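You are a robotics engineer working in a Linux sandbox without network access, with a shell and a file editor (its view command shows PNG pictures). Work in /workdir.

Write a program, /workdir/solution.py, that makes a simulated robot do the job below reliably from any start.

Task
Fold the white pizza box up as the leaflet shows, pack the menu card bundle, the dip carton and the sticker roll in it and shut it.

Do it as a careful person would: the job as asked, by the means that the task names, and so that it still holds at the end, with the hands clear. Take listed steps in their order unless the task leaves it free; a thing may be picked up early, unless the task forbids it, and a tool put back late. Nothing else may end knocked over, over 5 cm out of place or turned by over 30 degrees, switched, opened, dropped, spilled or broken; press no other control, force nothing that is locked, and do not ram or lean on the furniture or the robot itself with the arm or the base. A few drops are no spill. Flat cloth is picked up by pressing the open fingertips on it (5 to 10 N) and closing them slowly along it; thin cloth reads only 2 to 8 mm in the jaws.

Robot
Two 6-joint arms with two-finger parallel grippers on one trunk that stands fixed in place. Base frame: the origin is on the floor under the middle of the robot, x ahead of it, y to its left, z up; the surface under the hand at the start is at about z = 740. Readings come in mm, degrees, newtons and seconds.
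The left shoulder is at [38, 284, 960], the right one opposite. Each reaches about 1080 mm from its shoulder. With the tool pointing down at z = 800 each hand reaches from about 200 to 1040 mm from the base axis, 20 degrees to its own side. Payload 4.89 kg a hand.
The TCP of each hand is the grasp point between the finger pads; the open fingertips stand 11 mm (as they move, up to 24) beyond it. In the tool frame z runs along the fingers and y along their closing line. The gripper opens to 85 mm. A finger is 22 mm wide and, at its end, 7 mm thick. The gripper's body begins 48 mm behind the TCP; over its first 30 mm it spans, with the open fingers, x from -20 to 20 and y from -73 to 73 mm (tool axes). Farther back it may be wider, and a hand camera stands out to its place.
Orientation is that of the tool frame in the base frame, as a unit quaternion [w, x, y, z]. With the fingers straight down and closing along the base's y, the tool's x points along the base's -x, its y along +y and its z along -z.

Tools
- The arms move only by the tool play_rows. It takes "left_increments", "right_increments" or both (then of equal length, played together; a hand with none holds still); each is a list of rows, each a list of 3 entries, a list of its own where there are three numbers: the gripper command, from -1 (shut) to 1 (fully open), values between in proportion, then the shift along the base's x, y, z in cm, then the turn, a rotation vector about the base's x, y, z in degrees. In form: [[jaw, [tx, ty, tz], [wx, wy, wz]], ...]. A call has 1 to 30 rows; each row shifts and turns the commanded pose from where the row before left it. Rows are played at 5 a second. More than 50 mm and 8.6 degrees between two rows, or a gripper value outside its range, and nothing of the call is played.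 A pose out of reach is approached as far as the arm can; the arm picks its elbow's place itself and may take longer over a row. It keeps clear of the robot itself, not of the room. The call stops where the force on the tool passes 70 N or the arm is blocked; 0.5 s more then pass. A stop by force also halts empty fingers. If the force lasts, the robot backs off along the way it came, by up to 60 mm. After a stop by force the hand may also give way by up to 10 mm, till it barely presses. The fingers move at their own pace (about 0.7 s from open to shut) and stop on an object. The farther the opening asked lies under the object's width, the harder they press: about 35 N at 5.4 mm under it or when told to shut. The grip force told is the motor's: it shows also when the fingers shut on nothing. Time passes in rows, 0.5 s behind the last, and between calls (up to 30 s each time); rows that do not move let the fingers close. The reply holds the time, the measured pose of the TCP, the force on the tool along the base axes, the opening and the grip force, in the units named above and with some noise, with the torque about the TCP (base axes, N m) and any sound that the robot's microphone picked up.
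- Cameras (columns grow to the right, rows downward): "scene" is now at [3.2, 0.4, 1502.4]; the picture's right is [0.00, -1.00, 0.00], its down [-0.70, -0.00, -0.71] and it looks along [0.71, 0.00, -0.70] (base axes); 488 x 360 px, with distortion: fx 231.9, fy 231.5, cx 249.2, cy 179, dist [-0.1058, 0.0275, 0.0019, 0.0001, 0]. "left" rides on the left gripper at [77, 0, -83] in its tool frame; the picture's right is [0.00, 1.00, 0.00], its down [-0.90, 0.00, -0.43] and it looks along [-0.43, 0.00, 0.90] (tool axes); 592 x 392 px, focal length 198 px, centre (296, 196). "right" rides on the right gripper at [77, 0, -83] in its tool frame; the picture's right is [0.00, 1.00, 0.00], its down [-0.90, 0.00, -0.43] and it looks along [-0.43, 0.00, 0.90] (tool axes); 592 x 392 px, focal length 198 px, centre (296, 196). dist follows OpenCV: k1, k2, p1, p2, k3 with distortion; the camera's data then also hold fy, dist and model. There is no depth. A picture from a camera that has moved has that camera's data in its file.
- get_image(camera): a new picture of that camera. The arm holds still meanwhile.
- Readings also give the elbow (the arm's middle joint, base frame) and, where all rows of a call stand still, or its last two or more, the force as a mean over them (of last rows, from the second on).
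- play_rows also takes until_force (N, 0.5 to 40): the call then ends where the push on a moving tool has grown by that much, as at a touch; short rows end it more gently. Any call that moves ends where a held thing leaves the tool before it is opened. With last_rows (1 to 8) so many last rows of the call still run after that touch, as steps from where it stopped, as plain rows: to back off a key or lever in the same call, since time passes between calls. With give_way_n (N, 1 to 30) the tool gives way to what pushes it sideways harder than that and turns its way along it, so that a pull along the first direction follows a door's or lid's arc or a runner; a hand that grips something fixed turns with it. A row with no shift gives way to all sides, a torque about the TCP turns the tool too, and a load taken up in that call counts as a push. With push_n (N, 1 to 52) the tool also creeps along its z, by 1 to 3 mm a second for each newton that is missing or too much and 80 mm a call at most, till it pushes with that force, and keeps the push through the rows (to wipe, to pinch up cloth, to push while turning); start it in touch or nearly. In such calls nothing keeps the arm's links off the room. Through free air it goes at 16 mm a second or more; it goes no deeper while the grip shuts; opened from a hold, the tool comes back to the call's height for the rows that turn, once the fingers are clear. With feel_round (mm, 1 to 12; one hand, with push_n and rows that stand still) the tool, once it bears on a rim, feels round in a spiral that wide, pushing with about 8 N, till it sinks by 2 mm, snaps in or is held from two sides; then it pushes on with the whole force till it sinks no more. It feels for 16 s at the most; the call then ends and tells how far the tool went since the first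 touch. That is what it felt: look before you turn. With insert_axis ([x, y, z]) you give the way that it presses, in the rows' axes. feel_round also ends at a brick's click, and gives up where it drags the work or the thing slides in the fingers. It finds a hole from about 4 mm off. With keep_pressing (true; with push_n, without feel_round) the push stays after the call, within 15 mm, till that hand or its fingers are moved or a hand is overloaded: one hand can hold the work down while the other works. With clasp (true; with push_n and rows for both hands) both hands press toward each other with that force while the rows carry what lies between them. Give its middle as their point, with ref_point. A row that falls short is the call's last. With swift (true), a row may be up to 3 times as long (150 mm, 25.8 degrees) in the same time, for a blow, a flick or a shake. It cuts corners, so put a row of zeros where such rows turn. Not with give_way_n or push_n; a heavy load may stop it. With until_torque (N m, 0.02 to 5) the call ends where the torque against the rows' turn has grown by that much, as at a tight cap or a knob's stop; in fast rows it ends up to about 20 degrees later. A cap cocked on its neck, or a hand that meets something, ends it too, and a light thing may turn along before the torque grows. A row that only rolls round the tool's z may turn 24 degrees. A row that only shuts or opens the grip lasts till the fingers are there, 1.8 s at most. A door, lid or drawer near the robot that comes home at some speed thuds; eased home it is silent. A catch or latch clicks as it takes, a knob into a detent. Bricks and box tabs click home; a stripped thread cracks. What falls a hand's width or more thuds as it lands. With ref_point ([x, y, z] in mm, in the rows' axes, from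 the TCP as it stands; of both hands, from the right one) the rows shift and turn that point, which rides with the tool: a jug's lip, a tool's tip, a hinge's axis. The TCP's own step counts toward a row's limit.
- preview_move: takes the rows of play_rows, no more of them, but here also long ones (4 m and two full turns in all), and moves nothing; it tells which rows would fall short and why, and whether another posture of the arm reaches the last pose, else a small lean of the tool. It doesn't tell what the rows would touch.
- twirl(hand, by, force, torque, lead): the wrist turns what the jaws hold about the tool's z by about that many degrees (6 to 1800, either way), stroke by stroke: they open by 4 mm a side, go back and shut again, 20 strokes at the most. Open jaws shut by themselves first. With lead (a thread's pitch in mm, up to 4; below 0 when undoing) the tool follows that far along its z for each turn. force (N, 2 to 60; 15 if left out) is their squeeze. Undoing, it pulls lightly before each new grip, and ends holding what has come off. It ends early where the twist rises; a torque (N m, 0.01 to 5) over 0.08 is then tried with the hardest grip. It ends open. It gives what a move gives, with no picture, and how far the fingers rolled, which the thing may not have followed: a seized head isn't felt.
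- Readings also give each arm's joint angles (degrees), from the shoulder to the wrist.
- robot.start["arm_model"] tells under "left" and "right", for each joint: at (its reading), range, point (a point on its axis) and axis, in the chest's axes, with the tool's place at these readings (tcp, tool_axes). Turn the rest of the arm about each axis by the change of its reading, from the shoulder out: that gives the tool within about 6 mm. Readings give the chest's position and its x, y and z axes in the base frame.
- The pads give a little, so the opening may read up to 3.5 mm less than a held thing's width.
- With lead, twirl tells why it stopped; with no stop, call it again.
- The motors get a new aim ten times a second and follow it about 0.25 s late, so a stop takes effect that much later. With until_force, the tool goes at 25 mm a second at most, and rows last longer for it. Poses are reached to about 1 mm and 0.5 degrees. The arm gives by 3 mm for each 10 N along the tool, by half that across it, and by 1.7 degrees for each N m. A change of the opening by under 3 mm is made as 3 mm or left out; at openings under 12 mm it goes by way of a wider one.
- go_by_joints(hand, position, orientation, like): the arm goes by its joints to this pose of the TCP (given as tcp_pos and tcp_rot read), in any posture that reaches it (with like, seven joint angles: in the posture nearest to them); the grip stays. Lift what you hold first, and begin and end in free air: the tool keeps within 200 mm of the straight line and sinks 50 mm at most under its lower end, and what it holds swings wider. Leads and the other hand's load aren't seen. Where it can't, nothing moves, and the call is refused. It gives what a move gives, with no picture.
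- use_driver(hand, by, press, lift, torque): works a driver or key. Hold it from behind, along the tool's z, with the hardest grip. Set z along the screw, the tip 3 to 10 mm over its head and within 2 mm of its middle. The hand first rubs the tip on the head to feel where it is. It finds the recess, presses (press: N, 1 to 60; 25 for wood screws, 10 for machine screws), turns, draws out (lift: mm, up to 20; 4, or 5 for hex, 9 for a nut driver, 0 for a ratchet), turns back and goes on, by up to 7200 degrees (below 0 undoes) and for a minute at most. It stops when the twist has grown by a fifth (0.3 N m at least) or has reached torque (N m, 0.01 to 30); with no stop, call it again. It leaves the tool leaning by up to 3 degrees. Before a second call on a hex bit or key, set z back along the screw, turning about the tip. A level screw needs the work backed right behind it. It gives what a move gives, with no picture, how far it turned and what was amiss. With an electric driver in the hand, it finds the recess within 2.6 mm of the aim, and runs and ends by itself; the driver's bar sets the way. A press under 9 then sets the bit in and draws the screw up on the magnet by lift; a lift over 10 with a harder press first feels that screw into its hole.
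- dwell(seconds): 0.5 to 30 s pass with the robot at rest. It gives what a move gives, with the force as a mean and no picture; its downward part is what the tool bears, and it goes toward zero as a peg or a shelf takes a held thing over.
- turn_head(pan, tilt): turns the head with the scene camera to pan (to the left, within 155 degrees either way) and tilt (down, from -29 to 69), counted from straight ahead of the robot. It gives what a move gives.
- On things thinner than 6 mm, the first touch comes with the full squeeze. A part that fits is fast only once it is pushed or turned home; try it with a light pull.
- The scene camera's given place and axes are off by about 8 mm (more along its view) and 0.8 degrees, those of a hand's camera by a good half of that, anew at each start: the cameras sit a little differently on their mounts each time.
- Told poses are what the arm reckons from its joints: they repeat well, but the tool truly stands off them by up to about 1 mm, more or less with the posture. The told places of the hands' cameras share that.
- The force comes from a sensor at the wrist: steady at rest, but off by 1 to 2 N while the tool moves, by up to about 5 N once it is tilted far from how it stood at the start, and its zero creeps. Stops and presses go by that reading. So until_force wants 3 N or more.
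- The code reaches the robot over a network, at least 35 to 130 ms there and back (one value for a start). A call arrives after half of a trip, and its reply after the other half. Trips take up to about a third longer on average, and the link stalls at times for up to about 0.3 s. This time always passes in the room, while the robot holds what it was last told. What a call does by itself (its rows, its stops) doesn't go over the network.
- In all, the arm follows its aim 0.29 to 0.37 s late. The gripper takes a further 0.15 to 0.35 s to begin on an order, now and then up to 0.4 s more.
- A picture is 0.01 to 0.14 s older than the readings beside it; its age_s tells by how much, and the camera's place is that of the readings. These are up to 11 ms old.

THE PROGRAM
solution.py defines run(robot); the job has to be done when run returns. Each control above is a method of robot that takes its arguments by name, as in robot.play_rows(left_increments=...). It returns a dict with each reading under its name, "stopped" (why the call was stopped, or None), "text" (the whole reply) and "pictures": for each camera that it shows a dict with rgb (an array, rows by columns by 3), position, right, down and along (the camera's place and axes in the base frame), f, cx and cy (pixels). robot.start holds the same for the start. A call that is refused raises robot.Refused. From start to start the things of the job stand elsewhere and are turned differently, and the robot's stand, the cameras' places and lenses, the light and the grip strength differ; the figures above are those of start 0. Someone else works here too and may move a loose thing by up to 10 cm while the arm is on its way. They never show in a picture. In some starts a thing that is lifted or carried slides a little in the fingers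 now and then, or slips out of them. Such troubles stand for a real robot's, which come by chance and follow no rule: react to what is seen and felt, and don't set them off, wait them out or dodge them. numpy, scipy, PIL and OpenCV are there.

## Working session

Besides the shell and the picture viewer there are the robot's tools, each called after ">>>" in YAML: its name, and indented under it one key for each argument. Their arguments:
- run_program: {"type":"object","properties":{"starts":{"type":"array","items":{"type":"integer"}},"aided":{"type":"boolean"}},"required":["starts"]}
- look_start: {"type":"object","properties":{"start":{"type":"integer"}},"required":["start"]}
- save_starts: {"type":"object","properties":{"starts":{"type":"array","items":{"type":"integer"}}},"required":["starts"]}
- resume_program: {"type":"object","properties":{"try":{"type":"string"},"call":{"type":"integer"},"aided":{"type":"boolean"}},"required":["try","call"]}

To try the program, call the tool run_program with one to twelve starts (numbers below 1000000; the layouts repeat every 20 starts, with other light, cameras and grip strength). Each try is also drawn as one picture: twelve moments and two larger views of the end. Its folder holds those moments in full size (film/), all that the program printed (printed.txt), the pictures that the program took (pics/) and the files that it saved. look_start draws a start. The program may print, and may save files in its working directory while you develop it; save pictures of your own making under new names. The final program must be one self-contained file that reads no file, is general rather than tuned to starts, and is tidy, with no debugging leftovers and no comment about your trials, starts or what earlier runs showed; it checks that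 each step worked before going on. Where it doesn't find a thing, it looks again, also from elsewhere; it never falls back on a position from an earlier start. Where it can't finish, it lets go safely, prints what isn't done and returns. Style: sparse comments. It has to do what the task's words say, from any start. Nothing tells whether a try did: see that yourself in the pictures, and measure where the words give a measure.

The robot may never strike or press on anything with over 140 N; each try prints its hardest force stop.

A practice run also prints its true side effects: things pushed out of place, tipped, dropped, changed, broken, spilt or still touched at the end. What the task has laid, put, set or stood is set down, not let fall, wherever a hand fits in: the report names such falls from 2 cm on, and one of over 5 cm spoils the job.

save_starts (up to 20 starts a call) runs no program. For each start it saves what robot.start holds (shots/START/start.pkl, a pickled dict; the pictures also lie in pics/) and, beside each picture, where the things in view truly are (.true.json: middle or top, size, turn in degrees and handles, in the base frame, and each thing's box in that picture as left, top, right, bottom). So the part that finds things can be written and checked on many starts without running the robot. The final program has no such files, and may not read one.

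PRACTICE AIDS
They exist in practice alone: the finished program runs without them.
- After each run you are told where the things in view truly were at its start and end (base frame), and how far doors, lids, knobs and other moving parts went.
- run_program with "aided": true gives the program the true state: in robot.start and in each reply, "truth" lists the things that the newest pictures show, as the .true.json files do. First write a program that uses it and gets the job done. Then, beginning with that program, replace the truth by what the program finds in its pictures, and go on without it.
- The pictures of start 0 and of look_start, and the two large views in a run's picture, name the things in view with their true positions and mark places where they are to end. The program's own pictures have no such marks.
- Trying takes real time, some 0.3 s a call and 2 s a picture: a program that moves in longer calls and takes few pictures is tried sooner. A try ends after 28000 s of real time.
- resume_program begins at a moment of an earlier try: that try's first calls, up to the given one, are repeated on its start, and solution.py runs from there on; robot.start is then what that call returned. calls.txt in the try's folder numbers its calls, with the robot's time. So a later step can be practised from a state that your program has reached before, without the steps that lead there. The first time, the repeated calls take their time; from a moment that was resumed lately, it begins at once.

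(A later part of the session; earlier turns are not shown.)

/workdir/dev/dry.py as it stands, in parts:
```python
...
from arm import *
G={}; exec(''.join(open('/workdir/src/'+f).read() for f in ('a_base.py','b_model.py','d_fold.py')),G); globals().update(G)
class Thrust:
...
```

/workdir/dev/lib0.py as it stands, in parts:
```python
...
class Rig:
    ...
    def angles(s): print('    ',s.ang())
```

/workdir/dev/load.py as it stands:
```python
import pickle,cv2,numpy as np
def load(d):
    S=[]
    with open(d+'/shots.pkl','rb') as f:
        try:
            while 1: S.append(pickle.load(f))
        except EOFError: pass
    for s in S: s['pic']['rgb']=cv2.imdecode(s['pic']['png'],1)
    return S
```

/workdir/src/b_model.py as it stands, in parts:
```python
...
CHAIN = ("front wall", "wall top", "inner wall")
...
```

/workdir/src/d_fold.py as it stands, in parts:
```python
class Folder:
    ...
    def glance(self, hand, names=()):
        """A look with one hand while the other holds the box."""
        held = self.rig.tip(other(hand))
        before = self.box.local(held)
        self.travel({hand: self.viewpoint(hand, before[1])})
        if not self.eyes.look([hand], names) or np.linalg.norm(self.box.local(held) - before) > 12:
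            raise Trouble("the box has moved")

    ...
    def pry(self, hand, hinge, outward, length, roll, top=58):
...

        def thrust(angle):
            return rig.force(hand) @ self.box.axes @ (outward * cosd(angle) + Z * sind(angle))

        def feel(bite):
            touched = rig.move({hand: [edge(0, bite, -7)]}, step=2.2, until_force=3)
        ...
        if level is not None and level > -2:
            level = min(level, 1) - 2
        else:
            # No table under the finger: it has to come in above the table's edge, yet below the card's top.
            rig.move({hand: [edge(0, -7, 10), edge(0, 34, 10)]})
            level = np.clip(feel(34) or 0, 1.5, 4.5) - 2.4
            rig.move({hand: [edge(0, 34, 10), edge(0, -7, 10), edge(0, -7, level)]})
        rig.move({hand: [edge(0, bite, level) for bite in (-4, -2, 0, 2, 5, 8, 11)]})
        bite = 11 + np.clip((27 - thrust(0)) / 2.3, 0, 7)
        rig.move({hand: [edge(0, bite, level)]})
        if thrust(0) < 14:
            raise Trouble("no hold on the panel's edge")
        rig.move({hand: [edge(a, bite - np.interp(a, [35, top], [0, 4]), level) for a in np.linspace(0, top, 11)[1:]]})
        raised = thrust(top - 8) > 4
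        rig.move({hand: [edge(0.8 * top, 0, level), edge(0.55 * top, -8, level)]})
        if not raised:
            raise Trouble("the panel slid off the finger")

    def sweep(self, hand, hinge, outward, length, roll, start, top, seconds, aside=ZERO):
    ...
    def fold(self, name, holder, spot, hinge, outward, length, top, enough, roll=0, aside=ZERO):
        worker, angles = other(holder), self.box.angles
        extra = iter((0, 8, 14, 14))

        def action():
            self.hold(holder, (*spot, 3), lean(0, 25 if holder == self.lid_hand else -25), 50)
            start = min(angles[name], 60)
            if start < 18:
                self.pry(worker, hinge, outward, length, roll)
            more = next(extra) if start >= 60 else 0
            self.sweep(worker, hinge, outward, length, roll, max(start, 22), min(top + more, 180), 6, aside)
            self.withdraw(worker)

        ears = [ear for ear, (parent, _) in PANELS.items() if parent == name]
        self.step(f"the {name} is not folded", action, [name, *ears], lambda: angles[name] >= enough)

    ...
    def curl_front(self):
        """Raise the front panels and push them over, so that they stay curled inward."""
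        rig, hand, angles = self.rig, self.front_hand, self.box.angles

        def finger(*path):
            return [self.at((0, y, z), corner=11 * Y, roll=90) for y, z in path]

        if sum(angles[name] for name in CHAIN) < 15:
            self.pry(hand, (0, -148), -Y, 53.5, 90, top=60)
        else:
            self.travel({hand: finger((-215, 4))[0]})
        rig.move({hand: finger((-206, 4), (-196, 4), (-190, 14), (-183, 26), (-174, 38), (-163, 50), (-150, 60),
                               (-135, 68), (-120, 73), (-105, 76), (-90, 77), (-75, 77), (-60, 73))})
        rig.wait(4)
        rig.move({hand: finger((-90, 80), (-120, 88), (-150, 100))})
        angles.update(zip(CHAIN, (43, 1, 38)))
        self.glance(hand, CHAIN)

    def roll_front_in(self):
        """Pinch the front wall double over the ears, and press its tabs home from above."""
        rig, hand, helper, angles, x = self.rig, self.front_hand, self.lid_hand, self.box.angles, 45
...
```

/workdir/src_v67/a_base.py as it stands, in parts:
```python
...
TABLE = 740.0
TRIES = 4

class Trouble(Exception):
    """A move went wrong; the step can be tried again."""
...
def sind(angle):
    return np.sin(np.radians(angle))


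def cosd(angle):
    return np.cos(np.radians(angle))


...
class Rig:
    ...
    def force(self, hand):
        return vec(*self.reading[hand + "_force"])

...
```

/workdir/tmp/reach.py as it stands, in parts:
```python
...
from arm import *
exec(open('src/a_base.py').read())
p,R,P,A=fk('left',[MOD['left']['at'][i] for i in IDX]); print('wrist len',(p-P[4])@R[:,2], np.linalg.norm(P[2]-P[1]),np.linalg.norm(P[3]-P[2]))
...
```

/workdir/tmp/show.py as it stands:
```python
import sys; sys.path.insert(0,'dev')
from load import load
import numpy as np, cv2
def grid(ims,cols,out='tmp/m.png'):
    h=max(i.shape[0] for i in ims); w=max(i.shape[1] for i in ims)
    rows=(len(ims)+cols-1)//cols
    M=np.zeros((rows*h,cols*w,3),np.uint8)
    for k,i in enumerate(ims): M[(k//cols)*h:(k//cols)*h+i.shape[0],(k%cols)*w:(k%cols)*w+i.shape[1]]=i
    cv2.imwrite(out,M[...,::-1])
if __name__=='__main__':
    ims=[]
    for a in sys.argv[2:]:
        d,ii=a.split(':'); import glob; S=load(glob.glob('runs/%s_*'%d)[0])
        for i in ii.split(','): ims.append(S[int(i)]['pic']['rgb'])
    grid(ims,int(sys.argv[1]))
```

```bash
cd /workdir && python - <<'P'
def edit(f,pairs):
    s=open('src/'+f).read()
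    for a,b in pairs:
        assert s.count(a)==1,(f,a,s.count(a))
        s=s.replace(a,b)
    open('src/'+f,'w').write(s)
edit('d_fold.py',[('''        def thrust(angle):
            return rig.force(hand) @ self.box.axes @ (outward * cosd(angle) + Z * sind(angle))

''',''),
('''        bite = 11 + np.clip((27 - thrust(0)) / 2.3, 0, 7)
''','''        bite = 11 + np.clip((27 - rig.force(hand) @ self.box.axes @ outward) / 2.3, 0, 7)
'''),
('''        if thrust(0) < 14:
            raise Trouble("no hold on the panel's edge")
''',''),
('''        raised = thrust(top - 8) > 4
''',''),
('''        if not raised:
            raise Trouble("the panel slid off the finger")
''',''),
('extra = iter((0, 8, 14, 14))','extra = iter((0, 8))'),
('next(extra) if','next(extra, 14) if'),
('''        self.glance(hand, CHAIN)
''','''        self.glance(hand, CHAIN)
        if sum(angles[name] for name in CHAIN) < 45:
            raise Trouble("the front panels have not curled")
''')])
edit('a_base.py',[('TRIES = 4','TRIES = 5')])
P
dev/build -; sed -n '/def pry/,/def sweep/p' src/d_fold.py
```

```text
1400 solution.py
    def pry(self, hand, hinge, outward, length, roll, top=58):
        """Bite into a flat panel's edge and lever it up; it springs back to some 20 degrees."""
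        rig, tilt = self.rig, rot(np.cross(Z, outward), 3)

        def edge(angle, bite, up):
            place = (vec(*hinge, 1.5 + up) + ((length - bite) * cosd(angle) + 1.5 * sind(angle)) * outward
                     + ((length - bite) * sind(angle) - 1.5 * cosd(angle)) * Z)
            return self.at(place, tilt, 0, -11 * outward, roll)

        def feel(bite):
            touched = rig.move({hand: [edge(0, bite, -7)]}, step=2.2, until_force=3)
            return rig.pose(hand)[0][2] - edge(0, bite, 0)[0][2] if touched else None

        self.travel({hand: edge(0, -7, 10)})
        level = feel(-7)
        if level is not None and level > -2:
            level = min(level, 1) - 2
        else:
            # No table under the finger: it has to come in above the table's edge, yet below the card's top.
            rig.move({hand: [edge(0, -7, 10), edge(0, 34, 10)]})
            level = np.clip(feel(34) or 0, 1.5, 4.5) - 2.4
            rig.move({hand: [edge(0, 34, 10), edge(0, -7, 10), edge(0, -7, level)]})
        rig.move({hand: [edge(0, bite, level) for bite in (-4, -2, 0, 2, 5, 8, 11)]})
        bite = 11 + np.clip((27 - rig.force(hand) @ self.box.axes @ outward) / 2.3, 0, 7)
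        rig.move({hand: [edge(0, bite, level)]})
        rig.move({hand: [edge(a, bite - np.interp(a, [35, top], [0, 4]), level) for a in np.linspace(0, top, 11)[1:]]})
        rig.move({hand: [edge(0.8 * top, 0, level), edge(0.55 * top, -8, level)]})

    def sweep(self, hand, hinge, outward, length, roll, start, top, seconds, aside=ZERO):
```

```bash
cd /workdir && sed -i 's/for bite in (-4, -2, 0, 2, 5, 8, 11)\]/for bite in np.linspace(-4, 11, 11)]/' src/d_fold.py && dev/build - && grep -n "linspace(-4" solution.py
```

```text
1400 solution.py
712:        rig.move({hand: [edge(0, bite, level) for bite in np.linspace(-4, 11, 11)]})
```

>>> run_program:
  starts: [124,106,107,108,109,110,111,112]

```text
start 124: the program ran to its end; ended at 811 s after 403 calls; force stops 0; side effects: none; picture: runs/072_start124/film.png
truly, at the start (base frame, mm): white pizza box middle [727.0, 13.0, 741.0], turned 12.0 degrees; menu card bundle middle [745.0, 489.0, 749.0], turned 18.0 degrees; white pizza box inside top [726.0, 15.0, 743.0], turned 12.0 degrees; dip carton middle [809.0, -241.0, 752.0], turned -173.0 degrees; sticker roll middle [1022.0, -136.0, 751.0], turned -53.0 degrees; white pizza box left front ear middle [640.0, -125.0, 741.0], turned to -0.0 degrees (shut 90.0, open 0.0); white pizza box inner wall middle [763.0, -160.0, 741.0], turned to -0.0 degrees (shut 90.0, open 0.0); white pizza box wall top middle [757.0, -132.0, 741.0], turned to -0.0 degrees (shut 90.0, open 0.0); white pizza box front wall middle [751.0, -102.0, 741.0], turned to -0.0 degrees (shut 90.0, open 0.0); white pizza box lid flap middle [657.0, 346.0, 741.0], turned to 0.0 degrees (shut 90.0, open 0.0); white pizza box left lid wing middle [578.0, 222.0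, 741.0], turned to 0.0 degrees (shut 90.0, open 0.0); white pizza box lid middle [680.0, 240.0, 741.0], turned to -0.0 degrees (shut 90.0, open 0.0); white pizza box left side middle [616.0, -10.0, 741.0], turned to -0.0 degrees (shut 90.0, open 0.0); white pizza box right lid wing middle [779.0, 264.0, 741.0], turned to 0.0 degrees (shut 90.0, open 0.0); white pizza box left back ear middle [592.0, 105.0, 741.0], turned to 0.0 degrees (shut 90.0, open 0.0); white pizza box back wall middle [703.0, 129.0, 741.0], turned to -0.0 degrees (shut 90.0, open 0.0)
truly, at the end (base frame, mm): white pizza box lid middle [719.0, -104.0, 795.0], turned to 92.0 degrees (shut 90.0, open 0.0); white pizza box wall top middle [721.0, -199.0, 794.0], turned to 93.2 degrees (shut 90.0, open 0.0); white pizza box lid flap middle [721.0, -191.0, 774.0], turned to 87.7 degrees (shut 90.0, open 0.0); white pizza box right side middle [806.0, -109.0, 768.0], turned to 89.6 degrees (shut 90.0, open 0.0); white pizza box inner wall middle [721.0, -195.0, 768.0], turned to 86.0 degrees (shut 90.0, open 0.0); white pizza box front wall middle [721.0, -203.0, 768.0], turned to 89.5 degrees (shut 90.0, open 0.0); white pizza box left lid wing middle [641.0, -109.0, 775.0], turned to 100.7 degrees (shut 90.0, open 0.0); white pizza box left side middle [633.0, -113.0, 768.0], turned to 89.7 degrees (shut 90.0, open 0.0); white pizza box back wall middle [717.0, -18.0, 768.0], turned to 87.6 degrees (shut 90.0, open 0.0); leaflet middle [1131.0, 172.0, 873.0], turned -109.0 degrees
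truly, parts that move: white pizza box left front ear turns from 90 (shut) to 0 (open) degrees: -0 at the start, -50.5 to 157.5 on the way, 89.6 at the end; white pizza box inner wall turns from 90 (shut) to 0 (open) degrees: -0 at the start, -0 to 123 on the way, 86 at the end; white pizza box wall top turns from 90 (shut) to 0 (open) degrees: -0 at the start, -0.3 to 94.8 on the way, 93.2 at the end; white pizza box front wall turns from 90 (shut) to 0 (open) degrees: -0 at the start, -0.3 to 90.6 on the way, 89.5 at the end; white pizza box lid flap turns from 90 (shut) to 0 (open) degrees: 0 at the start, 0 to 106 on the way, 87.7 at the end; white pizza box left lid wing turns from 90 (shut) to 0 (open) degrees: 0 at the start, 0 to 171.7 on the way, 100.7 at the end; white pizza box lid turns from 90 (shut) to 0 (open) degrees: -0 at the start, -3.1 to 92 on the way, 92 at the end; white pizza box left side turns from 90 (shut) to 0 (open) degrees: -0 at the start, -0 to 152.5 on the way, 89.7 at the end
The box is folded, packed and shut.

start 106: the program ran to its end; ended at 756 s after 383 calls; force stops 0; side effects: none; picture: runs/072_start106/film.png
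truly, at the start (base frame, mm): white pizza box middle [673.0, -14.0, 741.0], turned -161.0 degrees; menu card bundle middle [745.0, 375.0, 749.0], turned 165.0 degrees; white pizza box inside top [673.0, -16.0, 743.0], turned -161.0 degrees; dip carton middle [649.0, -398.0, 752.0], turned 41.0 degrees; sticker roll middle [528.0, -243.0, 751.0], turned 63.0 degrees; white pizza box right lid wing middle [650.0, -270.0, 741.0], turned to 0.0 degrees (shut 90.0, open 0.0); white pizza box right back ear middle [603.0, -162.0, 741.0], turned to 0.0 degrees (shut 90.0, open 0.0); white pizza box lid middle [747.0, -234.0, 741.0], turned to 0.0 degrees (shut 90.0, open 0.0); white pizza box lid flap middle [781.0, -336.0, 741.0], turned to 0.0 degrees (shut 90.0, open 0.0); white pizza box inner wall middle [616.0, 154.0, 741.0], turned to -0.0 degrees (shut 90.0, open 0.0); white pizza box back wall middle [710.0, -126.0, 741.0], turned to -0.0 degrees (shut 90.0, open 0.0); white pizza box wall top middle [625.0, 126.0, 741.0], turned to -0.0 degrees (shut 90.0, open 0.0); white pizza box front wall middle [635.0, 98.0, 741.0], turned to -0.0 degrees (shut 90.0, open 0.0); white pizza box right side middle [565.0, -50.0, 741.0], turned to 0.0 degrees (shut 90.0, open 0.0); white pizza box right front ear middle [528.0, 61.0, 741.0], turned to -0.0 degrees (shut 90.0, open 0.0); white pizza box left front ear middle [742.0, 133.0, 741.0], turned to -0.0 degrees (shut 90.0, open 0.0)
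truly, at the end (base frame, mm): white pizza box lid middle [658.0, 111.0, 796.0], turned to 91.4 degrees (shut 90.0, open 0.0); white pizza box wall top middle [654.0, 206.0, 795.0], turned to 89.2 degrees (shut 90.0, open 0.0); white pizza box lid flap middle [655.0, 198.0, 775.0], turned to 88.2 degrees (shut 90.0, open 0.0); white pizza box left side middle [744.0, 121.0, 768.0], turned to 89.2 degrees (shut 90.0, open 0.0); white pizza box inner wall middle [654.0, 202.0, 768.0], turned to 90.0 degrees (shut 90.0, open 0.0); white pizza box front wall middle [654.0, 210.0, 768.0], turned to 89.5 degrees (shut 90.0, open 0.0); white pizza box right lid wing middle [579.0, 112.0, 776.0], turned to 99.7 degrees (shut 90.0, open 0.0); white pizza box right side middle [571.0, 115.0, 768.0], turned to 89.2 degrees (shut 90.0, open 0.0); white pizza box back wall middle [661.0, 25.0, 768.0], turned to 87.6 degrees (shut 90.0, open 0.0); leaflet middle [979.0, 81.0, 873.0], turned -88.0 degrees
truly, parts that move: white pizza box right lid wing turns from 90 (shut) to 0 (open) degrees: 0 at the start, 0 to 170 on the way, 99.7 at the end; white pizza box right back ear turns from 90 (shut) to 0 (open) degrees: 0 at the start, -42.4 to 155.6 on the way, 89.4 at the end; white pizza box lid turns from 90 (shut) to 0 (open) degrees: 0 at the start, -2.5 to 91.4 on the way, 91.4 at the end; white pizza box lid flap turns from 90 (shut) to 0 (open) degrees: 0 at the start, 0 to 108 on the way, 88.2 at the end; white pizza box inner wall turns from 90 (shut) to 0 (open) degrees: -0 at the start, -0 to 124.6 on the way, 90 at the end; white pizza box back wall turns from 90 (shut) to 0 (open) degrees: -0 at the start, -0.7 to 90.5 on the way, 87.6 at the end; white pizza box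 wall top turns from 90 (shut) to 0 (open) degrees: -0 at the start, -0.1 to 90.6 on the way, 89.2 at the end; white pizza box front wall turns from 90 (shut) to 0 (open) degrees: -0 at the start, -0.1 to 90.5 on the way, 89.5 at the end
The box is folded, packed and shut.

start 107: the program ran to its end; ended at 867 s after 443 calls; force stops 0; side effects: none; picture: runs/072_start107/film.png
truly, at the start (base frame, mm): white pizza box middle [731.0, -64.0, 741.0], turned -12.0 degrees; menu card bundle middle [671.0, 412.0, 749.0], turned -67.0 degrees; white pizza box inside top [732.0, -62.0, 743.0], turned -12.0 degrees; dip carton middle [558.0, -317.0, 752.0], turned -60.0 degrees; sticker roll middle [730.0, -372.0, 751.0], turned -7.0 degrees; white pizza box inner wall middle [696.0, -238.0, 741.0], turned to -0.0 degrees (shut 90.0, open 0.0); white pizza box wall top middle [702.0, -209.0, 741.0], turned to -0.0 degrees (shut 90.0, open 0.0); white pizza box front wall middle [708.0, -180.0, 741.0], turned to -0.0 degrees (shut 90.0, open 0.0); white pizza box left front ear middle [597.0, -157.0, 741.0], turned to -0.0 degrees (shut 90.0, open 0.0); white pizza box right front ear middle [818.0, -202.0, 741.0], turned to -0.0 degrees (shut 90.0, open 0.0); white pizza box left back ear middle [644.0, 74.0, 741.0], turned to 0.0 degrees (shut 90.0, open 0.0); white pizza box left lid wing middle [677.0, 187.0, 741.0], turned to 0.0 degrees (shut 90.0, open 0.0); white pizza box left side middle [620.0, -41.0, 741.0], turned to 0.0 degrees (shut 90.0, open 0.0); white pizza box right side middle [842.0, -87.0, 741.0], turned to 0.0 degrees (shut 90.0, open 0.0); white pizza box back wall middle [755.0, 52.0, 741.0], turned to -0.0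 degrees (shut 90.0, open 0.0); white pizza box lid middle [777.0, 163.0, 741.0], turned to 0.0 degrees (shut 90.0, open 0.0)
truly, at the end (base frame, mm): white pizza box lid middle [687.0, -69.0, 797.0], turned to 90.9 degrees (shut 90.0, open 0.0); white pizza box wall top middle [685.0, -164.0, 795.0], turned to 89.4 degrees (shut 90.0, open 0.0); white pizza box lid flap middle [685.0, -156.0, 777.0], turned to 88.6 degrees (shut 90.0, open 0.0); white pizza box right side middle [774.0, -78.0, 768.0], turned to 89.2 degrees (shut 90.0, open 0.0); white pizza box inner wall middle [685.0, -160.0, 768.0], turned to 89.9 degrees (shut 90.0, open 0.0); white pizza box front wall middle [685.0, -168.0, 768.0], turned to 89.5 degrees (shut 90.0, open 0.0); white pizza box left lid wing middle [609.0, -71.0, 776.0], turned to 100.0 degrees (shut 90.0, open 0.0); white pizza box left side middle [600.0, -74.0, 768.0], turned to 89.2 degrees (shut 90.0, open 0.0); white pizza box back wall middle [689.0, 17.0, 768.0], turned to 87.5 degrees (shut 90.0, open 0.0); leaflet middle [1050.0, -65.0, 873.0], turned -101.0 degrees
truly, parts that move: white pizza box inner wall turns from 90 (shut) to 0 (open) degrees: -0 at the start, -0 to 124.5 on the way, 89.9 at the end; white pizza box wall top turns from 90 (shut) to 0 (open) degrees: -0 at the start, -0 to 90.7 on the way, 89.4 at the end; white pizza box front wall turns from 90 (shut) to 0 (open) degrees: -0 at the start, -0.4 to 90.6 on the way, 89.5 at the end; white pizza box left front ear turns from 90 (shut) to 0 (open) degrees: -0 at the start, -35.4 to 161.1 on the way, 89.6 at the end; white pizza box right front ear turns from 90 (shut) to 0 (open) degrees: -0 at the start, -34.2 to 149.6 on the way, 89.6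 at the end; white pizza box left back ear turns from 90 (shut) to 0 (open) degrees: 0 at the start, -35.4 to 156.2 on the way, 89.4 at the end; white pizza box left lid wing turns from 90 (shut) to 0 (open) degrees: 0 at the start, 0 to 170.5 on the way, 100 at the end; white pizza box left side turns from 90 (shut) to 0 (open) degrees: 0 at the start, 0 to 148.6 on the way, 89.2 at the end
The box is folded, packed and shut.

start 108: the program ran to its end; ended at 782 s after 404 calls; force stops 0; side effects: none; picture: runs/072_start108/film.png
truly, at the start (base frame, mm): white pizza box middle [773.0, -269.0, 741.0], turned 33.0 degrees; menu card bundle middle [690.0, 278.0, 749.0], turned 90.0 degrees; white pizza box inside top [772.0, -268.0, 743.0], turned 33.0 degrees; dip carton middle [726.0, -578.0, 752.0], turned 171.0 degrees; sticker roll middle [587.0, -523.0, 751.0], turned -121.0 degrees; white pizza box lid flap middle [586.0, 14.0, 741.0], turned to 0.0 degrees (shut 90.0, open 0.0); white pizza box lid middle [646.0, -76.0, 741.0], turned to 0.0 degrees (shut 90.0, open 0.0); white pizza box left lid wing middle [558.0, -130.0, 741.0], turned to 0.0 degrees (shut 90.0, open 0.0); white pizza box right lid wing middle [729.0, -17.0, 741.0], turned to 0.0 degrees (shut 90.0, open 0.0); white pizza box back wall middle [708.0, -171.0, 741.0], turned to -0.0 degrees (shut 90.0, open 0.0); white pizza box left front ear middle [743.0, -430.0, 741.0], turned to -0.0 degrees (shut 90.0, open 0.0); white pizza box left back ear middle [614.0, -233.0, 741.0], turned to 0.0 degrees (shut 90.0, open 0.0); white pizza box left side middle [678.0, -332.0, 741.0], turned to 0.0 degrees (shut 90.0, open 0.0); white pizza box right back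 ear middle [802.0, -109.0, 741.0], turned to 0.0 degrees (shut 90.0, open 0.0); white pizza box wall top middle [855.0, -393.0, 741.0], turned to -0.0 degrees (shut 90.0, open 0.0); white pizza box front wall middle [838.0, -368.0, 741.0], turned to -0.0 degrees (shut 90.0, open 0.0)
truly, at the end (base frame, mm): white pizza box lid middle [719.0, -172.0, 796.0], turned to 91.7 degrees (shut 90.0, open 0.0); white pizza box wall top middle [721.0, -268.0, 794.0], turned to 91.4 degrees (shut 90.0, open 0.0); white pizza box lid flap middle [721.0, -260.0, 775.0], turned to 87.9 degrees (shut 90.0, open 0.0); white pizza box right side middle [805.0, -177.0, 768.0], turned to 89.5 degrees (shut 90.0, open 0.0); white pizza box inner wall middle [721.0, -264.0, 768.0], turned to 87.8 degrees (shut 90.0, open 0.0); white pizza box front wall middle [721.0, -271.0, 768.0], turned to 89.5 degrees (shut 90.0, open 0.0); white pizza box left lid wing middle [640.0, -178.0, 775.0], turned to 99.5 degrees (shut 90.0, open 0.0); white pizza box back wall middle [716.0, -87.0, 768.0], turned to 87.6 degrees (shut 90.0, open 0.0); white pizza box left side middle [632.0, -182.0, 768.0], turned to 89.5 degrees (shut 90.0, open 0.0); leaflet middle [1100.0, -30.0, 873.0], turned -89.0 degrees
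truly, parts that move: white pizza box lid flap turns from 90 (shut) to 0 (open) degrees: 0 at the start, 0 to 108 on the way, 87.9 at the end; white pizza box lid turns from 90 (shut) to 0 (open) degrees: 0 at the start, -2 to 91.7 on the way, 91.7 at the end; white pizza box left lid wing turns from 90 (shut) to 0 (open) degrees: 0 at the start, 0 to 169.3 on the way, 99.5 at the end; white pizza box right lid wing turns from 90 (shut) to 0 (open) degrees: 0 at the start, 0 to 170.8 on the way, 100.3 at the end; white pizza box back wall turns from 90 (shut) to 0 (open) degrees: -0 at the start, -1.1 to 90.5 on the way, 87.6 at the end; white pizza box left front ear turns from 90 (shut) to 0 (open) degrees: -0 at the start, -43.2 to 157.4 on the way, 89.6 at the end; white pizza box left back ear turns from 90 (shut) to 0 (open) degrees: 0 at the start, -43.2 to 153.8 on the way, 89.5 at the end; white pizza box left side turns from 90 (shut) to 0 (open) degrees: 0 at the start, 0 to 150.5 on the way, 89.5 at the end
The box is folded, packed and shut.

start 109: the program ran to its end; ended at 798 s after 412 calls; force stops 0; side effects: none; picture: runs/072_start109/film.png
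truly, at the start (base frame, mm): white pizza box middle [697.0, 189.0, 741.0], turned -179.0 degrees; menu card bundle middle [703.0, 498.0, 749.0], turned 13.0 degrees; white pizza box inside top [697.0, 187.0, 743.0], turned -179.0 degrees; dip carton middle [840.0, -356.0, 752.0], turned 120.0 degrees; sticker roll middle [635.0, -256.0, 751.0], turned 156.0 degrees; white pizza box front wall middle [694.0, 307.0, 741.0], turned to -0.0 degrees (shut 90.0, open 0.0); white pizza box wall top middle [694.0, 337.0, 741.0], turned to -0.0 degrees (shut 90.0, open 0.0); white pizza box inner wall middle [693.0, 367.0, 741.0], turned to -0.0 degrees (shut 90.0, open 0.0); white pizza box right front ear middle [581.0, 304.0, 741.0], turned to -0.0 degrees (shut 90.0, open 0.0); white pizza box right side middle [583.0, 187.0, 741.0], turned to 0.0 degrees (shut 90.0, open 0.0); white pizza box left front ear middle [807.0, 309.0, 741.0], turned to -0.0 degrees (shut 90.0, open 0.0); white pizza box lid flap middle [704.0, -150.0, 741.0], turned to 0.0 degrees (shut 90.0, open 0.0); white pizza box left side middle [810.0, 191.0, 741.0], turned to 0.0 degrees (shut 90.0, open 0.0); white pizza box right lid wing middle [599.0, -48.0, 741.0], turned to 0.0 degrees (shut 90.0, open 0.0); white pizza box back wall middle [699.0, 71.0, 741.0], turned to -0.0 degrees (shut 90.0, open 0.0); white pizza box right back ear middle [586.0, 69.0, 741.0], turned to 0.0 degrees (shut 90.0, open 0.0)
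truly, at the end (base frame, mm): white pizza box lid middle [683.0, 175.0, 797.0], turned to 91.0 degrees (shut 90.0, open 0.0); white pizza box wall top middle [683.0, 270.0, 795.0], turned to 90.4 degrees (shut 90.0, open 0.0); white pizza box lid flap middle [683.0, 262.0, 777.0], turned to 88.5 degrees (shut 90.0, open 0.0); white pizza box left side middle [770.0, 182.0, 768.0], turned to 89.3 degrees (shut 90.0, open 0.0); white pizza box inner wall middle [683.0, 267.0, 768.0], turned to 88.8 degrees (shut 90.0, open 0.0); white pizza box front wall middle [683.0, 274.0, 768.0], turned to 89.5 degrees (shut 90.0, open 0.0); white pizza box right lid wing middle [604.0, 179.0, 776.0], turned to 99.3 degrees (shut 90.0, open 0.0); white pizza box right side middle [596.0, 182.0, 768.0], turned to 89.3 degrees (shut 90.0, open 0.0); white pizza box back wall middle [683.0, 89.0, 768.0], turned to 87.5 degrees (shut 90.0, open 0.0); leaflet middle [1018.0, 101.0, 873.0], turned -77.0 degrees
truly, parts that move: white pizza box front wall turns from 90 (shut) to 0 (open) degrees: -0 at the start, -0.4 to 90.5 on the way, 89.5 at the end; white pizza box wall top turns from 90 (shut) to 0 (open) degrees: -0 at the start, -0.2 to 91.8 on the way, 90.4 at the end; white pizza box inner wall turns from 90 (shut) to 0 (open) degrees: -0 at the start, -0 to 124.1 on the way, 88.8 at the end; white pizza box right front ear turns from 90 (shut) to 0 (open) degrees: -0 at the start, -38 to 154.9 on the way, 89.6 at the end; white pizza box right side turns from 90 (shut) to 0 (open) degrees: 0 at the start, 0 to 149.2 on the way, 89.3 at the end; white pizza box left front ear turns from 90 (shut) to 0 (open) degrees: -0 at the start, -29.1 to 150.6 on the way, 89.6 at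 the end; white pizza box lid flap turns from 90 (shut) to 0 (open) degrees: 0 at the start, 0 to 107.3 on the way, 88.5 at the end; white pizza box left side turns from 90 (shut) to 0 (open) degrees: 0 at the start, 0 to 147.2 on the way, 89.3 at the end
The box is folded, packed and shut.

start 110: the program ran to its end; ended at 819 s after 409 calls; force stops 1, the hardest at 70 N; side effects: none; picture: runs/072_start110/film.png
truly, at the start (base frame, mm): white pizza box middle [618.0, -12.0, 741.0], turned -8.0 degrees; menu card bundle middle [730.0, 594.0, 749.0], turned -133.0 degrees; white pizza box inside top [618.0, -10.0, 743.0], turned -8.0 degrees; dip carton middle [531.0, -264.0, 752.0], turned 2.0 degrees; sticker roll middle [729.0, -266.0, 751.0], turned -100.0 degrees; white pizza box left lid wing middle [547.0, 234.0, 741.0], turned to 0.0 degrees (shut 90.0, open 0.0); white pizza box lid middle [649.0, 217.0, 741.0], turned to 0.0 degrees (shut 90.0, open 0.0); white pizza box inner wall middle [594.0, -188.0, 741.0], turned to -0.0 degrees (shut 90.0, open 0.0); white pizza box lid flap middle [663.0, 325.0, 741.0], turned to 0.0 degrees (shut 90.0, open 0.0); white pizza box wall top middle [598.0, -159.0, 741.0], turned to -0.0 degrees (shut 90.0, open 0.0); white pizza box left back ear middle [522.0, 120.0, 741.0], turned to 0.0 degrees (shut 90.0, open 0.0); white pizza box front wall middle [602.0, -129.0, 741.0], turned to -0.0 degrees (shut 90.0, open 0.0); white pizza box back wall middle [634.0, 105.0, 741.0], turned to -0.0 degrees (shut 90.0, open 0.0); white pizza box right front ear middle [714.0, -144.0, 741.0], turned to -0.0 degrees (shut 90.0, open 0.0); white pizza box left front ear middle [490.0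, -113.0, 741.0], turned to -0.0 degrees (shut 90.0, open 0.0); white pizza box right lid wing middle [751.0, 207.0, 741.0], turned to 0.0 degrees (shut 90.0, open 0.0)
truly, at the end (base frame, mm): white pizza box lid middle [612.0, 27.0, 796.0], turned to 91.1 degrees (shut 90.0, open 0.0); white pizza box wall top middle [612.0, -69.0, 794.0], turned to 90.9 degrees (shut 90.0, open 0.0); white pizza box lid flap middle [612.0, -61.0, 776.0], turned to 88.4 degrees (shut 90.0, open 0.0); white pizza box right side middle [699.0, 20.0, 768.0], turned to 89.3 degrees (shut 90.0, open 0.0); white pizza box inner wall middle [612.0, -65.0, 768.0], turned to 88.4 degrees (shut 90.0, open 0.0); white pizza box front wall middle [612.0, -72.0, 768.0], turned to 89.5 degrees (shut 90.0, open 0.0); white pizza box left lid wing middle [533.0, 22.0, 776.0], turned to 99.8 degrees (shut 90.0, open 0.0); white pizza box left side middle [525.0, 19.0, 768.0], turned to 89.4 degrees (shut 90.0, open 0.0); white pizza box back wall middle [611.0, 112.0, 768.0], turned to 87.6 degrees (shut 90.0, open 0.0); leaflet middle [947.0, 13.0, 873.0], turned -79.0 degrees
truly, parts that move: white pizza box left lid wing turns from 90 (shut) to 0 (open) degrees: 0 at the start, 0 to 169.7 on the way, 99.8 at the end; white pizza box lid turns from 90 (shut) to 0 (open) degrees: 0 at the start, -2.2 to 91.1 on the way, 91.1 at the end; white pizza box inner wall turns from 90 (shut) to 0 (open) degrees: -0 at the start, -0 to 124.5 on the way, 88.4 at the end; white pizza box lid flap turns from 90 (shut) to 0 (open) degrees: 0 at the start, 0 to 107.4 on the way, 88.4 at the end; white pizza box wall top turns from 90 (shut) to 0 (open) degrees: -0 at the start, -0 to 92.1 on the way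, 90.9 at the end; white pizza box left back ear turns from 90 (shut) to 0 (open) degrees: 0 at the start, -47.3 to 156.3 on the way, 89.4 at the end; white pizza box front wall turns from 90 (shut) to 0 (open) degrees: -0 at the start, -0 to 90.5 on the way, 89.5 at the end; white pizza box back wall turns from 90 (shut) to 0 (open) degrees: -0 at the start, -0.2 to 90.5 on the way, 87.6 at the end
The box is folded, packed and shut.

start 111: the program ran to its end; ended at 845 s after 438 calls; force stops 0; side effects: none; picture: runs/072_start111/film.png
truly, at the start (base frame, mm): white pizza box middle [567.0, 61.0, 741.0], turned 179.0 degrees; menu card bundle middle [634.0, 335.0, 749.0], turned -88.0 degrees; white pizza box inside top [567.0, 60.0, 743.0], turned 179.0 degrees; dip carton middle [514.0, -485.0, 752.0], turned 146.0 degrees; sticker roll middle [572.0, -377.0, 751.0], turned 109.0 degrees; white pizza box front wall middle [569.0, 180.0, 741.0], turned to -0.0 degrees (shut 90.0, open 0.0); white pizza box wall top middle [569.0, 210.0, 741.0], turned to -0.0 degrees (shut 90.0, open 0.0); white pizza box inner wall middle [570.0, 239.0, 741.0], turned to -0.0 degrees (shut 90.0, open 0.0); white pizza box left front ear middle [682.0, 178.0, 741.0], turned to -0.0 degrees (shut 90.0, open 0.0); white pizza box right front ear middle [456.0, 180.0, 741.0], turned to -0.0 degrees (shut 90.0, open 0.0); white pizza box lid flap middle [563.0, -278.0, 741.0], turned to 0.0 degrees (shut 90.0, open 0.0); white pizza box left side middle [681.0, 60.0, 741.0], turned to 0.0 degrees (shut 90.0, open 0.0); white pizza box right side middle [454.0, 63.0, 741.0], turned to 0.0 degrees (shut 90.0, open 0.0); white pizza box left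 lid wing middle [667.0, -175.0, 741.0], turned to 0.0 degrees (shut 90.0, open 0.0); white pizza box back wall middle [566.0, -57.0, 741.0], turned to -0.0 degrees (shut 90.0, open 0.0); white pizza box lid middle [565.0, -170.0, 741.0], turned to 0.0 degrees (shut 90.0, open 0.0)
truly, at the end (base frame, mm): white pizza box lid middle [517.0, 62.0, 796.0], turned to 91.7 degrees (shut 90.0, open 0.0); white pizza box wall top middle [516.0, 158.0, 795.0], turned to 88.6 degrees (shut 90.0, open 0.0); white pizza box lid flap middle [516.0, 149.0, 775.0], turned to 88.0 degrees (shut 90.0, open 0.0); white pizza box left side middle [604.0, 70.0, 768.0], turned to 89.2 degrees (shut 90.0, open 0.0); white pizza box inner wall middle [516.0, 154.0, 769.0], turned to 90.6 degrees (shut 90.0, open 0.0); white pizza box front wall middle [516.0, 161.0, 768.0], turned to 89.5 degrees (shut 90.0, open 0.0); white pizza box right lid wing middle [439.0, 65.0, 775.0], turned to 100.5 degrees (shut 90.0, open 0.0); white pizza box right side middle [430.0, 69.0, 768.0], turned to 89.2 degrees (shut 90.0, open 0.0); white pizza box back wall middle [518.0, -23.0, 768.0], turned to 87.6 degrees (shut 90.0, open 0.0); leaflet middle [944.0, -10.0, 873.0], turned -97.0 degrees
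truly, parts that move: white pizza box front wall turns from 90 (shut) to 0 (open) degrees: -0 at the start, -0.2 to 90.5 on the way, 89.5 at the end; white pizza box wall top turns from 90 (shut) to 0 (open) degrees: -0 at the start, -0 to 90.2 on the way, 88.6 at the end; white pizza box inner wall turns from 90 (shut) to 0 (open) degrees: -0 at the start, -0 to 123.3 on the way, 90.6 at the end; white pizza box left front ear turns from 90 (shut) to 0 (open) degrees: -0 at the start, -45.4 to 149 on the way, 89.6 at the end; white pizza box right front ear turns from 90 (shut) to 0 (open) degrees: -0 at the start, -44.1 to 154.4 on the way, 89.6 at the end; white pizza box lid flap turns from 90 (shut) to 0 (open) degrees: 0 at the start, 0 to 108.1 on the way, 88 at the end; white pizza box left side turns from 90 (shut) to 0 (open) degrees: 0 at the start, 0 to 151.2 on the way, 89.2 at the end; white pizza box right side turns from 90 (shut) to 0 (open) degrees: 0 at the start, 0 to 150.7 on the way, 89.2 at the end
The box is folded, packed and shut.

start 112: the program ran to its end; ended at 743 s after 392 calls; force stops 0; side effects: none; picture: runs/072_start112/film.png
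truly, at the start (base frame, mm): white pizza box middle [601.0, -23.0, 741.0], turned -12.0 degrees; menu card bundle middle [505.0, 354.0, 749.0], turned 180.0 degrees; white pizza box inside top [602.0, -21.0, 743.0], turned -12.0 degrees; dip carton middle [616.0, -413.0, 752.0], turned -56.0 degrees; sticker roll middle [899.0, -134.0, 751.0], turned -9.0 degrees; white pizza box lid middle [649.0, 203.0, 741.0], turned to 0.0 degrees (shut 90.0, open 0.0); white pizza box lid flap middle [672.0, 309.0, 741.0], turned to 0.0 degrees (shut 90.0, open 0.0); white pizza box inner wall middle [564.0, -196.0, 741.0], turned to -0.0 degrees (shut 90.0, open 0.0); white pizza box left lid wing middle [550.0, 228.0, 741.0], turned to 0.0 degrees (shut 90.0, open 0.0); white pizza box right front ear middle [687.0, -161.0, 741.0], turned to -0.0 degrees (shut 90.0, open 0.0); white pizza box wall top middle [571.0, -168.0, 741.0], turned to -0.0 degrees (shut 90.0, open 0.0); white pizza box right lid wing middle [751.0, 185.0, 741.0], turned to 0.0 degrees (shut 90.0, open 0.0); white pizza box back wall middle [626.0, 93.0, 741.0], turned to -0.0 degrees (shut 90.0, open 0.0); white pizza box front wall middle [577.0, -138.0, 741.0], turned to -0.0 degrees (shut 90.0, open 0.0); white pizza box left back ear middle [515.0, 116.0, 741.0], turned to 0.0 degrees (shut 90.0, open 0.0); white pizza box right back ear middle [736.0, 69.0, 741.0], turned to 0.0 degrees (shut 90.0, open 0.0)
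truly, at the end (base frame, mm): white pizza box lid middle [645.0, -40.0, 795.0], turned to 92.2 degrees (shut 90.0, open 0.0); white pizza box wall top middle [643.0, -135.0, 794.0], turned to 91.1 degrees (shut 90.0, open 0.0); white pizza box lid flap middle [643.0, -127.0, 773.0], turned to 87.5 degrees (shut 90.0, open 0.0); white pizza box right side middle [732.0, -49.0, 768.0], turned to 89.4 degrees (shut 90.0, open 0.0); white pizza box inner wall middle [643.0, -131.0, 768.0], turned to 88.1 degrees (shut 90.0, open 0.0); white pizza box front wall middle [643.0, -138.0, 768.0], turned to 89.5 degrees (shut 90.0, open 0.0); white pizza box left lid wing middle [566.0, -41.0, 774.0], turned to 99.0 degrees (shut 90.0, open 0.0); white pizza box left side middle [558.0, -44.0, 768.0], turned to 89.5 degrees (shut 90.0, open 0.0); white pizza box back wall middle [648.0, 46.0, 768.0], turned to 87.6 degrees (shut 90.0, open 0.0); leaflet middle [984.0, 157.0, 873.0], turned -111.0 degrees
truly, parts that move: white pizza box lid turns from 90 (shut) to 0 (open) degrees: 0 at the start, -1.9 to 92.2 on the way, 92.2 at the end; white pizza box lid flap turns from 90 (shut) to 0 (open) degrees: 0 at the start, 0 to 107.6 on the way, 87.5 at the end; white pizza box inner wall turns from 90 (shut) to 0 (open) degrees: -0 at the start, -0 to 123.9 on the way, 88.1 at the end; white pizza box left lid wing turns from 90 (shut) to 0 (open) degrees: 0 at the start, 0 to 168.6 on the way, 99 at the end; white pizza box right front ear turns from 90 (shut) to 0 (open) degrees: -0 at the start, -27.9 to 149.5 on the way, 89.6 at the end; white pizza box wall top turns from 90 (shut) to 0 (open) degrees: -0 at the start, -0 to 92.4 on the way, 91.1 at the end; white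 pizza box right lid wing turns from 90 (shut) to 0 (open) degrees: 0 at the start, 0 to 172 on the way, 100.9 at the end; white pizza box back wall turns from 90 (shut) to 0 (open) degrees: -0 at the start, -0.2 to 90.5 on the way, 87.6 at the end
The box is folded, packed and shut.
```

```bash
cd /workdir && dev/sum 8 | cut -c1-420
```

```text
== 072_start106 The box is folded, packed and shut.
   blank [672.2 -14. 198.6] edge 456.0 target [662.2 110. 180. ] room [24, 43, 16] 64 | t86 ns88 nfe-18 nbe-20 | t137 fs87 ffe-20 fbe-19 | t218 nfe93 nbe84 ffe81 fbe84 ns84 fs84 | clickclick | t311 fw88 ns89 fs89 | t362 flap35 | t404 bw17 lid2 flap30 | t443 bw-1 lid1 flap32 | t493 nw111 | t543 fw100 | t585 flap58 | t625 bw18 lid-2 flap56 | t755 bw87 lid89 flap70
== 072_start107 The box is folded, packed and shut.
   blank [730.4 -63.3 348.3] edge 504.0 target [690.4 -60. 360. ] room [32, 33, 56] 95 | t84 ns86 nfe-15 nbe-15 | t132 fs86 ffe-14 fbe-15 | t210 nfe90 nbe86 ffe87 fbe83 ns82 fs83 | clickclick | t306 fw89 ns89 fs88 | t356 flap13 | 
   RESTARTS [0.76, 0.76, 0.76, 0.76, 0.76, 0.76]
   | !#30 t369 q0.76 None  | t408 flap38 | 
   RESTARTS [0.57, 0.57, 0.56, 0.57, 0.57, 0.57]
   | !#34 t449 q0.57 None bw22 lid0 flap38 | t462 bw17 lid0 flap35 | t501 bw0 lid-0 flap69 | 
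   RESTARTS [0.81, 0.82, 0.81, 0.82, 0.81, 0.82]
   | t552 nw101 | 
   RESTARTS [0.67, 0.67, 0.67, 0.67, 0.67, 0.67]
   | !#44 t565 q0.67 None  | 
   TROUBLE the box has moved
   | t571 fw1 | 
   RESTARTS [0.85, 0.85, 0.85, 0.85, 0.85, 0.85]
   | t622 fw100 | 
   RESTARTS [0.74, 0.74, 0.74, 0.74, 0.74, 0.74]
   | !#50 t635 q0.74 None  | 
   TROUBLE the box has moved
   | t640 flap38 | t683 flap-20 | 
   RESTARTS [0.77, 0.77, 0.77, 0.77, 0.77, 0.77]
   | !#56 t695 q0.77 None  | 
   TROUBLE the box has moved
   | t701 flap55 | t742 bw19 lid-4 flap54 | t866 bw124 lid74 flap63
== 072_start108 The box is folded, packed and shut.
   blank [ 773. -269.1 33.3] edge 560.0 target [ 715. -170. 0.] room [16, 97, 105] 110 | t127 ns87 nfe-19 nbe-19 | t175 fs86 ffe-15 fbe-15 | t252 nfe91 nbe83 ffe89 fbe81 ns84 fs84 | clickclick | t341 fw89 ns89 fs89 | t391 flap37 | t432 bw19 lid-1 flap33 | t470 bw1 lid-1 flap36 | t520 nw100 | t569 fw100 | t610 flap58 | t650 bw19 lid-4 flap59 | t781 bw86 lid89 flap70
== 072_start109 The box is folded, packed and shut.
   blank [695.6 189.2 181.3] edge 560.0 target [685.6 170. 180. ] room [56, 156, 16] 51 | t110 ns87 nfe-16 nbe-17 | t160 fs85 ffe-13 fbe-13 | t240 nfe91 nbe84 ffe81 fbe85 ns84 fs83 | clickclick | t333 fw89 ns89 fs89 | t384 flap34 | t425 bw18 lid1 flap30 | t464 bw-1 lid1 flap32 | t514 nw112 | t563 fw99 | t604 flap56 | t647 bw19 lid-3 flap55 | 
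   TROUBLE stopped in row 6 (left hand): the held thing left the tool; the commanded pose is now the measured one
   | t666 bw18 lid-3 | 
   MOVED menu [702. 499. 14.] [700. 470. 18.] level 0
   | t798 bw86 lid89 flap71
== 072_start110 The box is folded, packed and shut.
   blank [618.4 -12. 352.5] edge 456.0 target [608.4 30. 360. ] room [140, 32, 51] 56 | 
   STOP 62.6 stopped in row 11 (left hand): the force on the tool passed its limit at 70 N (the readings are from after the [0.6, 0.2, 3.9] [1.2, 0.7, 2.
   | 
   TROUBLE stopped in row 11 (left hand): the force on the tool passed its limit at 70 N (the readings are from after the stop); the commanded pose is no
   | t66 ns-2 nfe1 nbe2 | t117 ns88 nfe-22 nbe-22 | t168 fs87 ffe-18 fbe-19 | t249 nfe90 nbe85 ffe88 fbe80 ns83 fs84 | clickclick | t345 fw89 ns89 fs89 | t397 flap37 | t439 bw18 lid-0 flap33 | t479 bw1 lid-1 flap37 | t531 nw101 | t582 fw100 | t626 flap57 | t670 bw18 lid-2 flap57 | 
   TROUBLE the menu card bundle is not in the jaws
   | 
   MOVED menu [730. 594. 47.] [649. 586. 47.] level 0
   | t818 bw86 lid90 flap70
== 072_start111 The box is folded, packed and shut.
   blank [566.6 61.1 179.3] edge 408.0 target [518. 60. 180.] room [17, 120, 25] 152 | t90 ns88 nfe-20 nbe-19 | t140 fs87 ffe-21 fbe-20 | t217 nfe90 nbe84 ffe83 fbe82 ns84 fs84 | t309 fw49 ns88 fs87 | clickclick | t369 fw89 ns89 fs89 | t420 flap4 | 
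   RESTARTS [0.63, 0.63, 0.63, 0.63, 0.63, 0.63]
   | !#33 t433 q0.63 None  | 
   TROUBLE the box has moved
   | t438 flap37 | t480 bw18 lid1 flap33 | t519 bw-0 lid1 flap35 | t576 nw101 | t626 fw100 | t667 flap57 | t709 bw17 lid-2 flap55 | t844 bw86 lid90 flap70
== 072_start112 The box is folded, packed and shut.
   blank [601.9 -23.4 348. ] edge 8.0 target [651.9 -40. 360. ] room [22, 104, 60] 22 | t96 ns88 nfe-24 nbe-24 | t144 fs86 ffe-12 fbe-12 | t222 nfe90 nbe83 ffe88 fbe81 ns84 fs83 | clickclick | t312 fw89 ns89 fs89 | t362 flap36 | t404 bw18 lid1 flap33 | t442 bw0 lid-0 flap36 | t492 nw100 | t540 fw101 | t581 flap57 | t622 bw19 lid-3 flap55 | t743 bw86 lid90 flap70
== 072_start124 The box is folded, packed and shut.
   blank [726.8 12.8 11.7] edge 608.0 target [ 718. -100. 0.] room [105, 0, 116] 110 | t117 ns88 nfe-25 nbe-23 | t169 fs86 ffe-14 fbe-14 | 
   RESTARTS [0.84, 0.85, 0.85, 0.85, 0.85, 0.85]
   | t250 nfe92 nbe86 ffe88 fbe80 ns86 fs83 | clickclick | t348 fw91 ns90 fs89 | t400 flap39 | t443 bw18 lid-1 flap35 | t483 bw2 lid-2 flap39 | t542 nw101 | t593 fw101 | t636 flap58 | t680 bw19 lid-3 flap58 | t811 bw85 lid90 flap70
```

```bash
cd /workdir; cat dev/off.py | head -40; grep -E "^look" runs/072_start107/log.txt | sed -n '7,9p;$p' | cut -c1-100;  grep -E "^look" runs/072_start111/log.txt | grep "flap4" | cut -c1-100
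```

```text
import sys,time,glob; sys.path[:0]=['dev','tmp']
from load import load
from show import grid
for f in ('a_base','b_model','c_eyes'): exec(open(f'src/{f}.py').read())
np.set_printoptions(precision=1,suppress=True,linewidth=200)
def L(n): return load(glob.glob('runs/%s_*'%n if len(str(n))==3 else 'runs/'+n)[0])
class FakeRig:
    def use(s,*shots): s.shots={x['hand']:x for x in shots}; s.cur=shots[0]
    def call(s,c,camera): s.cur=s.shots[camera]; return {'pictures':{camera:s.cur['pic']}}
    def pose(s,h): return s.cur['poses'][h][:2]
def tang(shot,sign):
    a,b=('near','far')[::sign]
    return {n.replace('left',a).replace('right',b).replace('lid wing','wing').replace('lid flap','flap'):t['now'] for n,t in shot['truth'].items() if 'now' in t}
def V(eyes,*shots):
    out=[]
    for s in shots: eyes.rig.use(s); out+=eyes.views([s['hand']])
    return out
def draw(view,box):
    im=view.rgb.astype(np.uint8).copy(); im[~view.clear]//=2
    for n,(_,o) in PANELS.items():
        cv2.polylines(im,[np.int32(16*view.project(box.folded(n,o)))],True,(255,0,0),1,cv2.LINE_AA,4)
    return im
def perr(box,s):
    d=box.pose()-s['pose']; d[2]=wrap(d[2]); return d
def calibrated(S,idx=range(2,8),verbose=True):
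    eyes=Eyes(FakeRig()); t=time.time()
    vs=V(eyes,S[0],S[1]); ok=eyes.find_blank(vs)
    if verbose: print('found',ok,perr(eyes.box,S[0]),time.time()-t)
    vs+=V(eyes,*[S[i] for i in idx])
    q=eyes.polish(vs,reaches=(14,10,6,3,3),calibrate=True)
    if verbose: print('calib %.2f'%q,perr(eyes.box,S[0]),*eyes.mounts.values(),time.time()-t)
    return eyes,vs
def setup(S,i,n=1):
    """eyes with true box at shot i, and the views i..i+n-1"""
    eyes=Eyes(FakeRig())
    for s in S[:i+n]: eyes.mounts[s['hand']][:]=s['mount']
    s=S[i+n-1]; eyes.box=Box(*s['pose']); eyes.box.angles.update(tang(s,eyes.box.sign))
    return eyes,V(eyes,*S[i:i+n])

_fit=Eyes.fit
look#28 t356 q0.91 [696. -56. 359.]  flap13
look#30 t369 q0.76 [696. -58. 359.] 
look#31 t408 q0.98 [695. -58. 359.]  flap38
look#72 t866 q0.86 [686. -75. 359.]  bw124 lid74 flap63
look#31 t420 q0.87 [522.  55. 180.]  flap4
```

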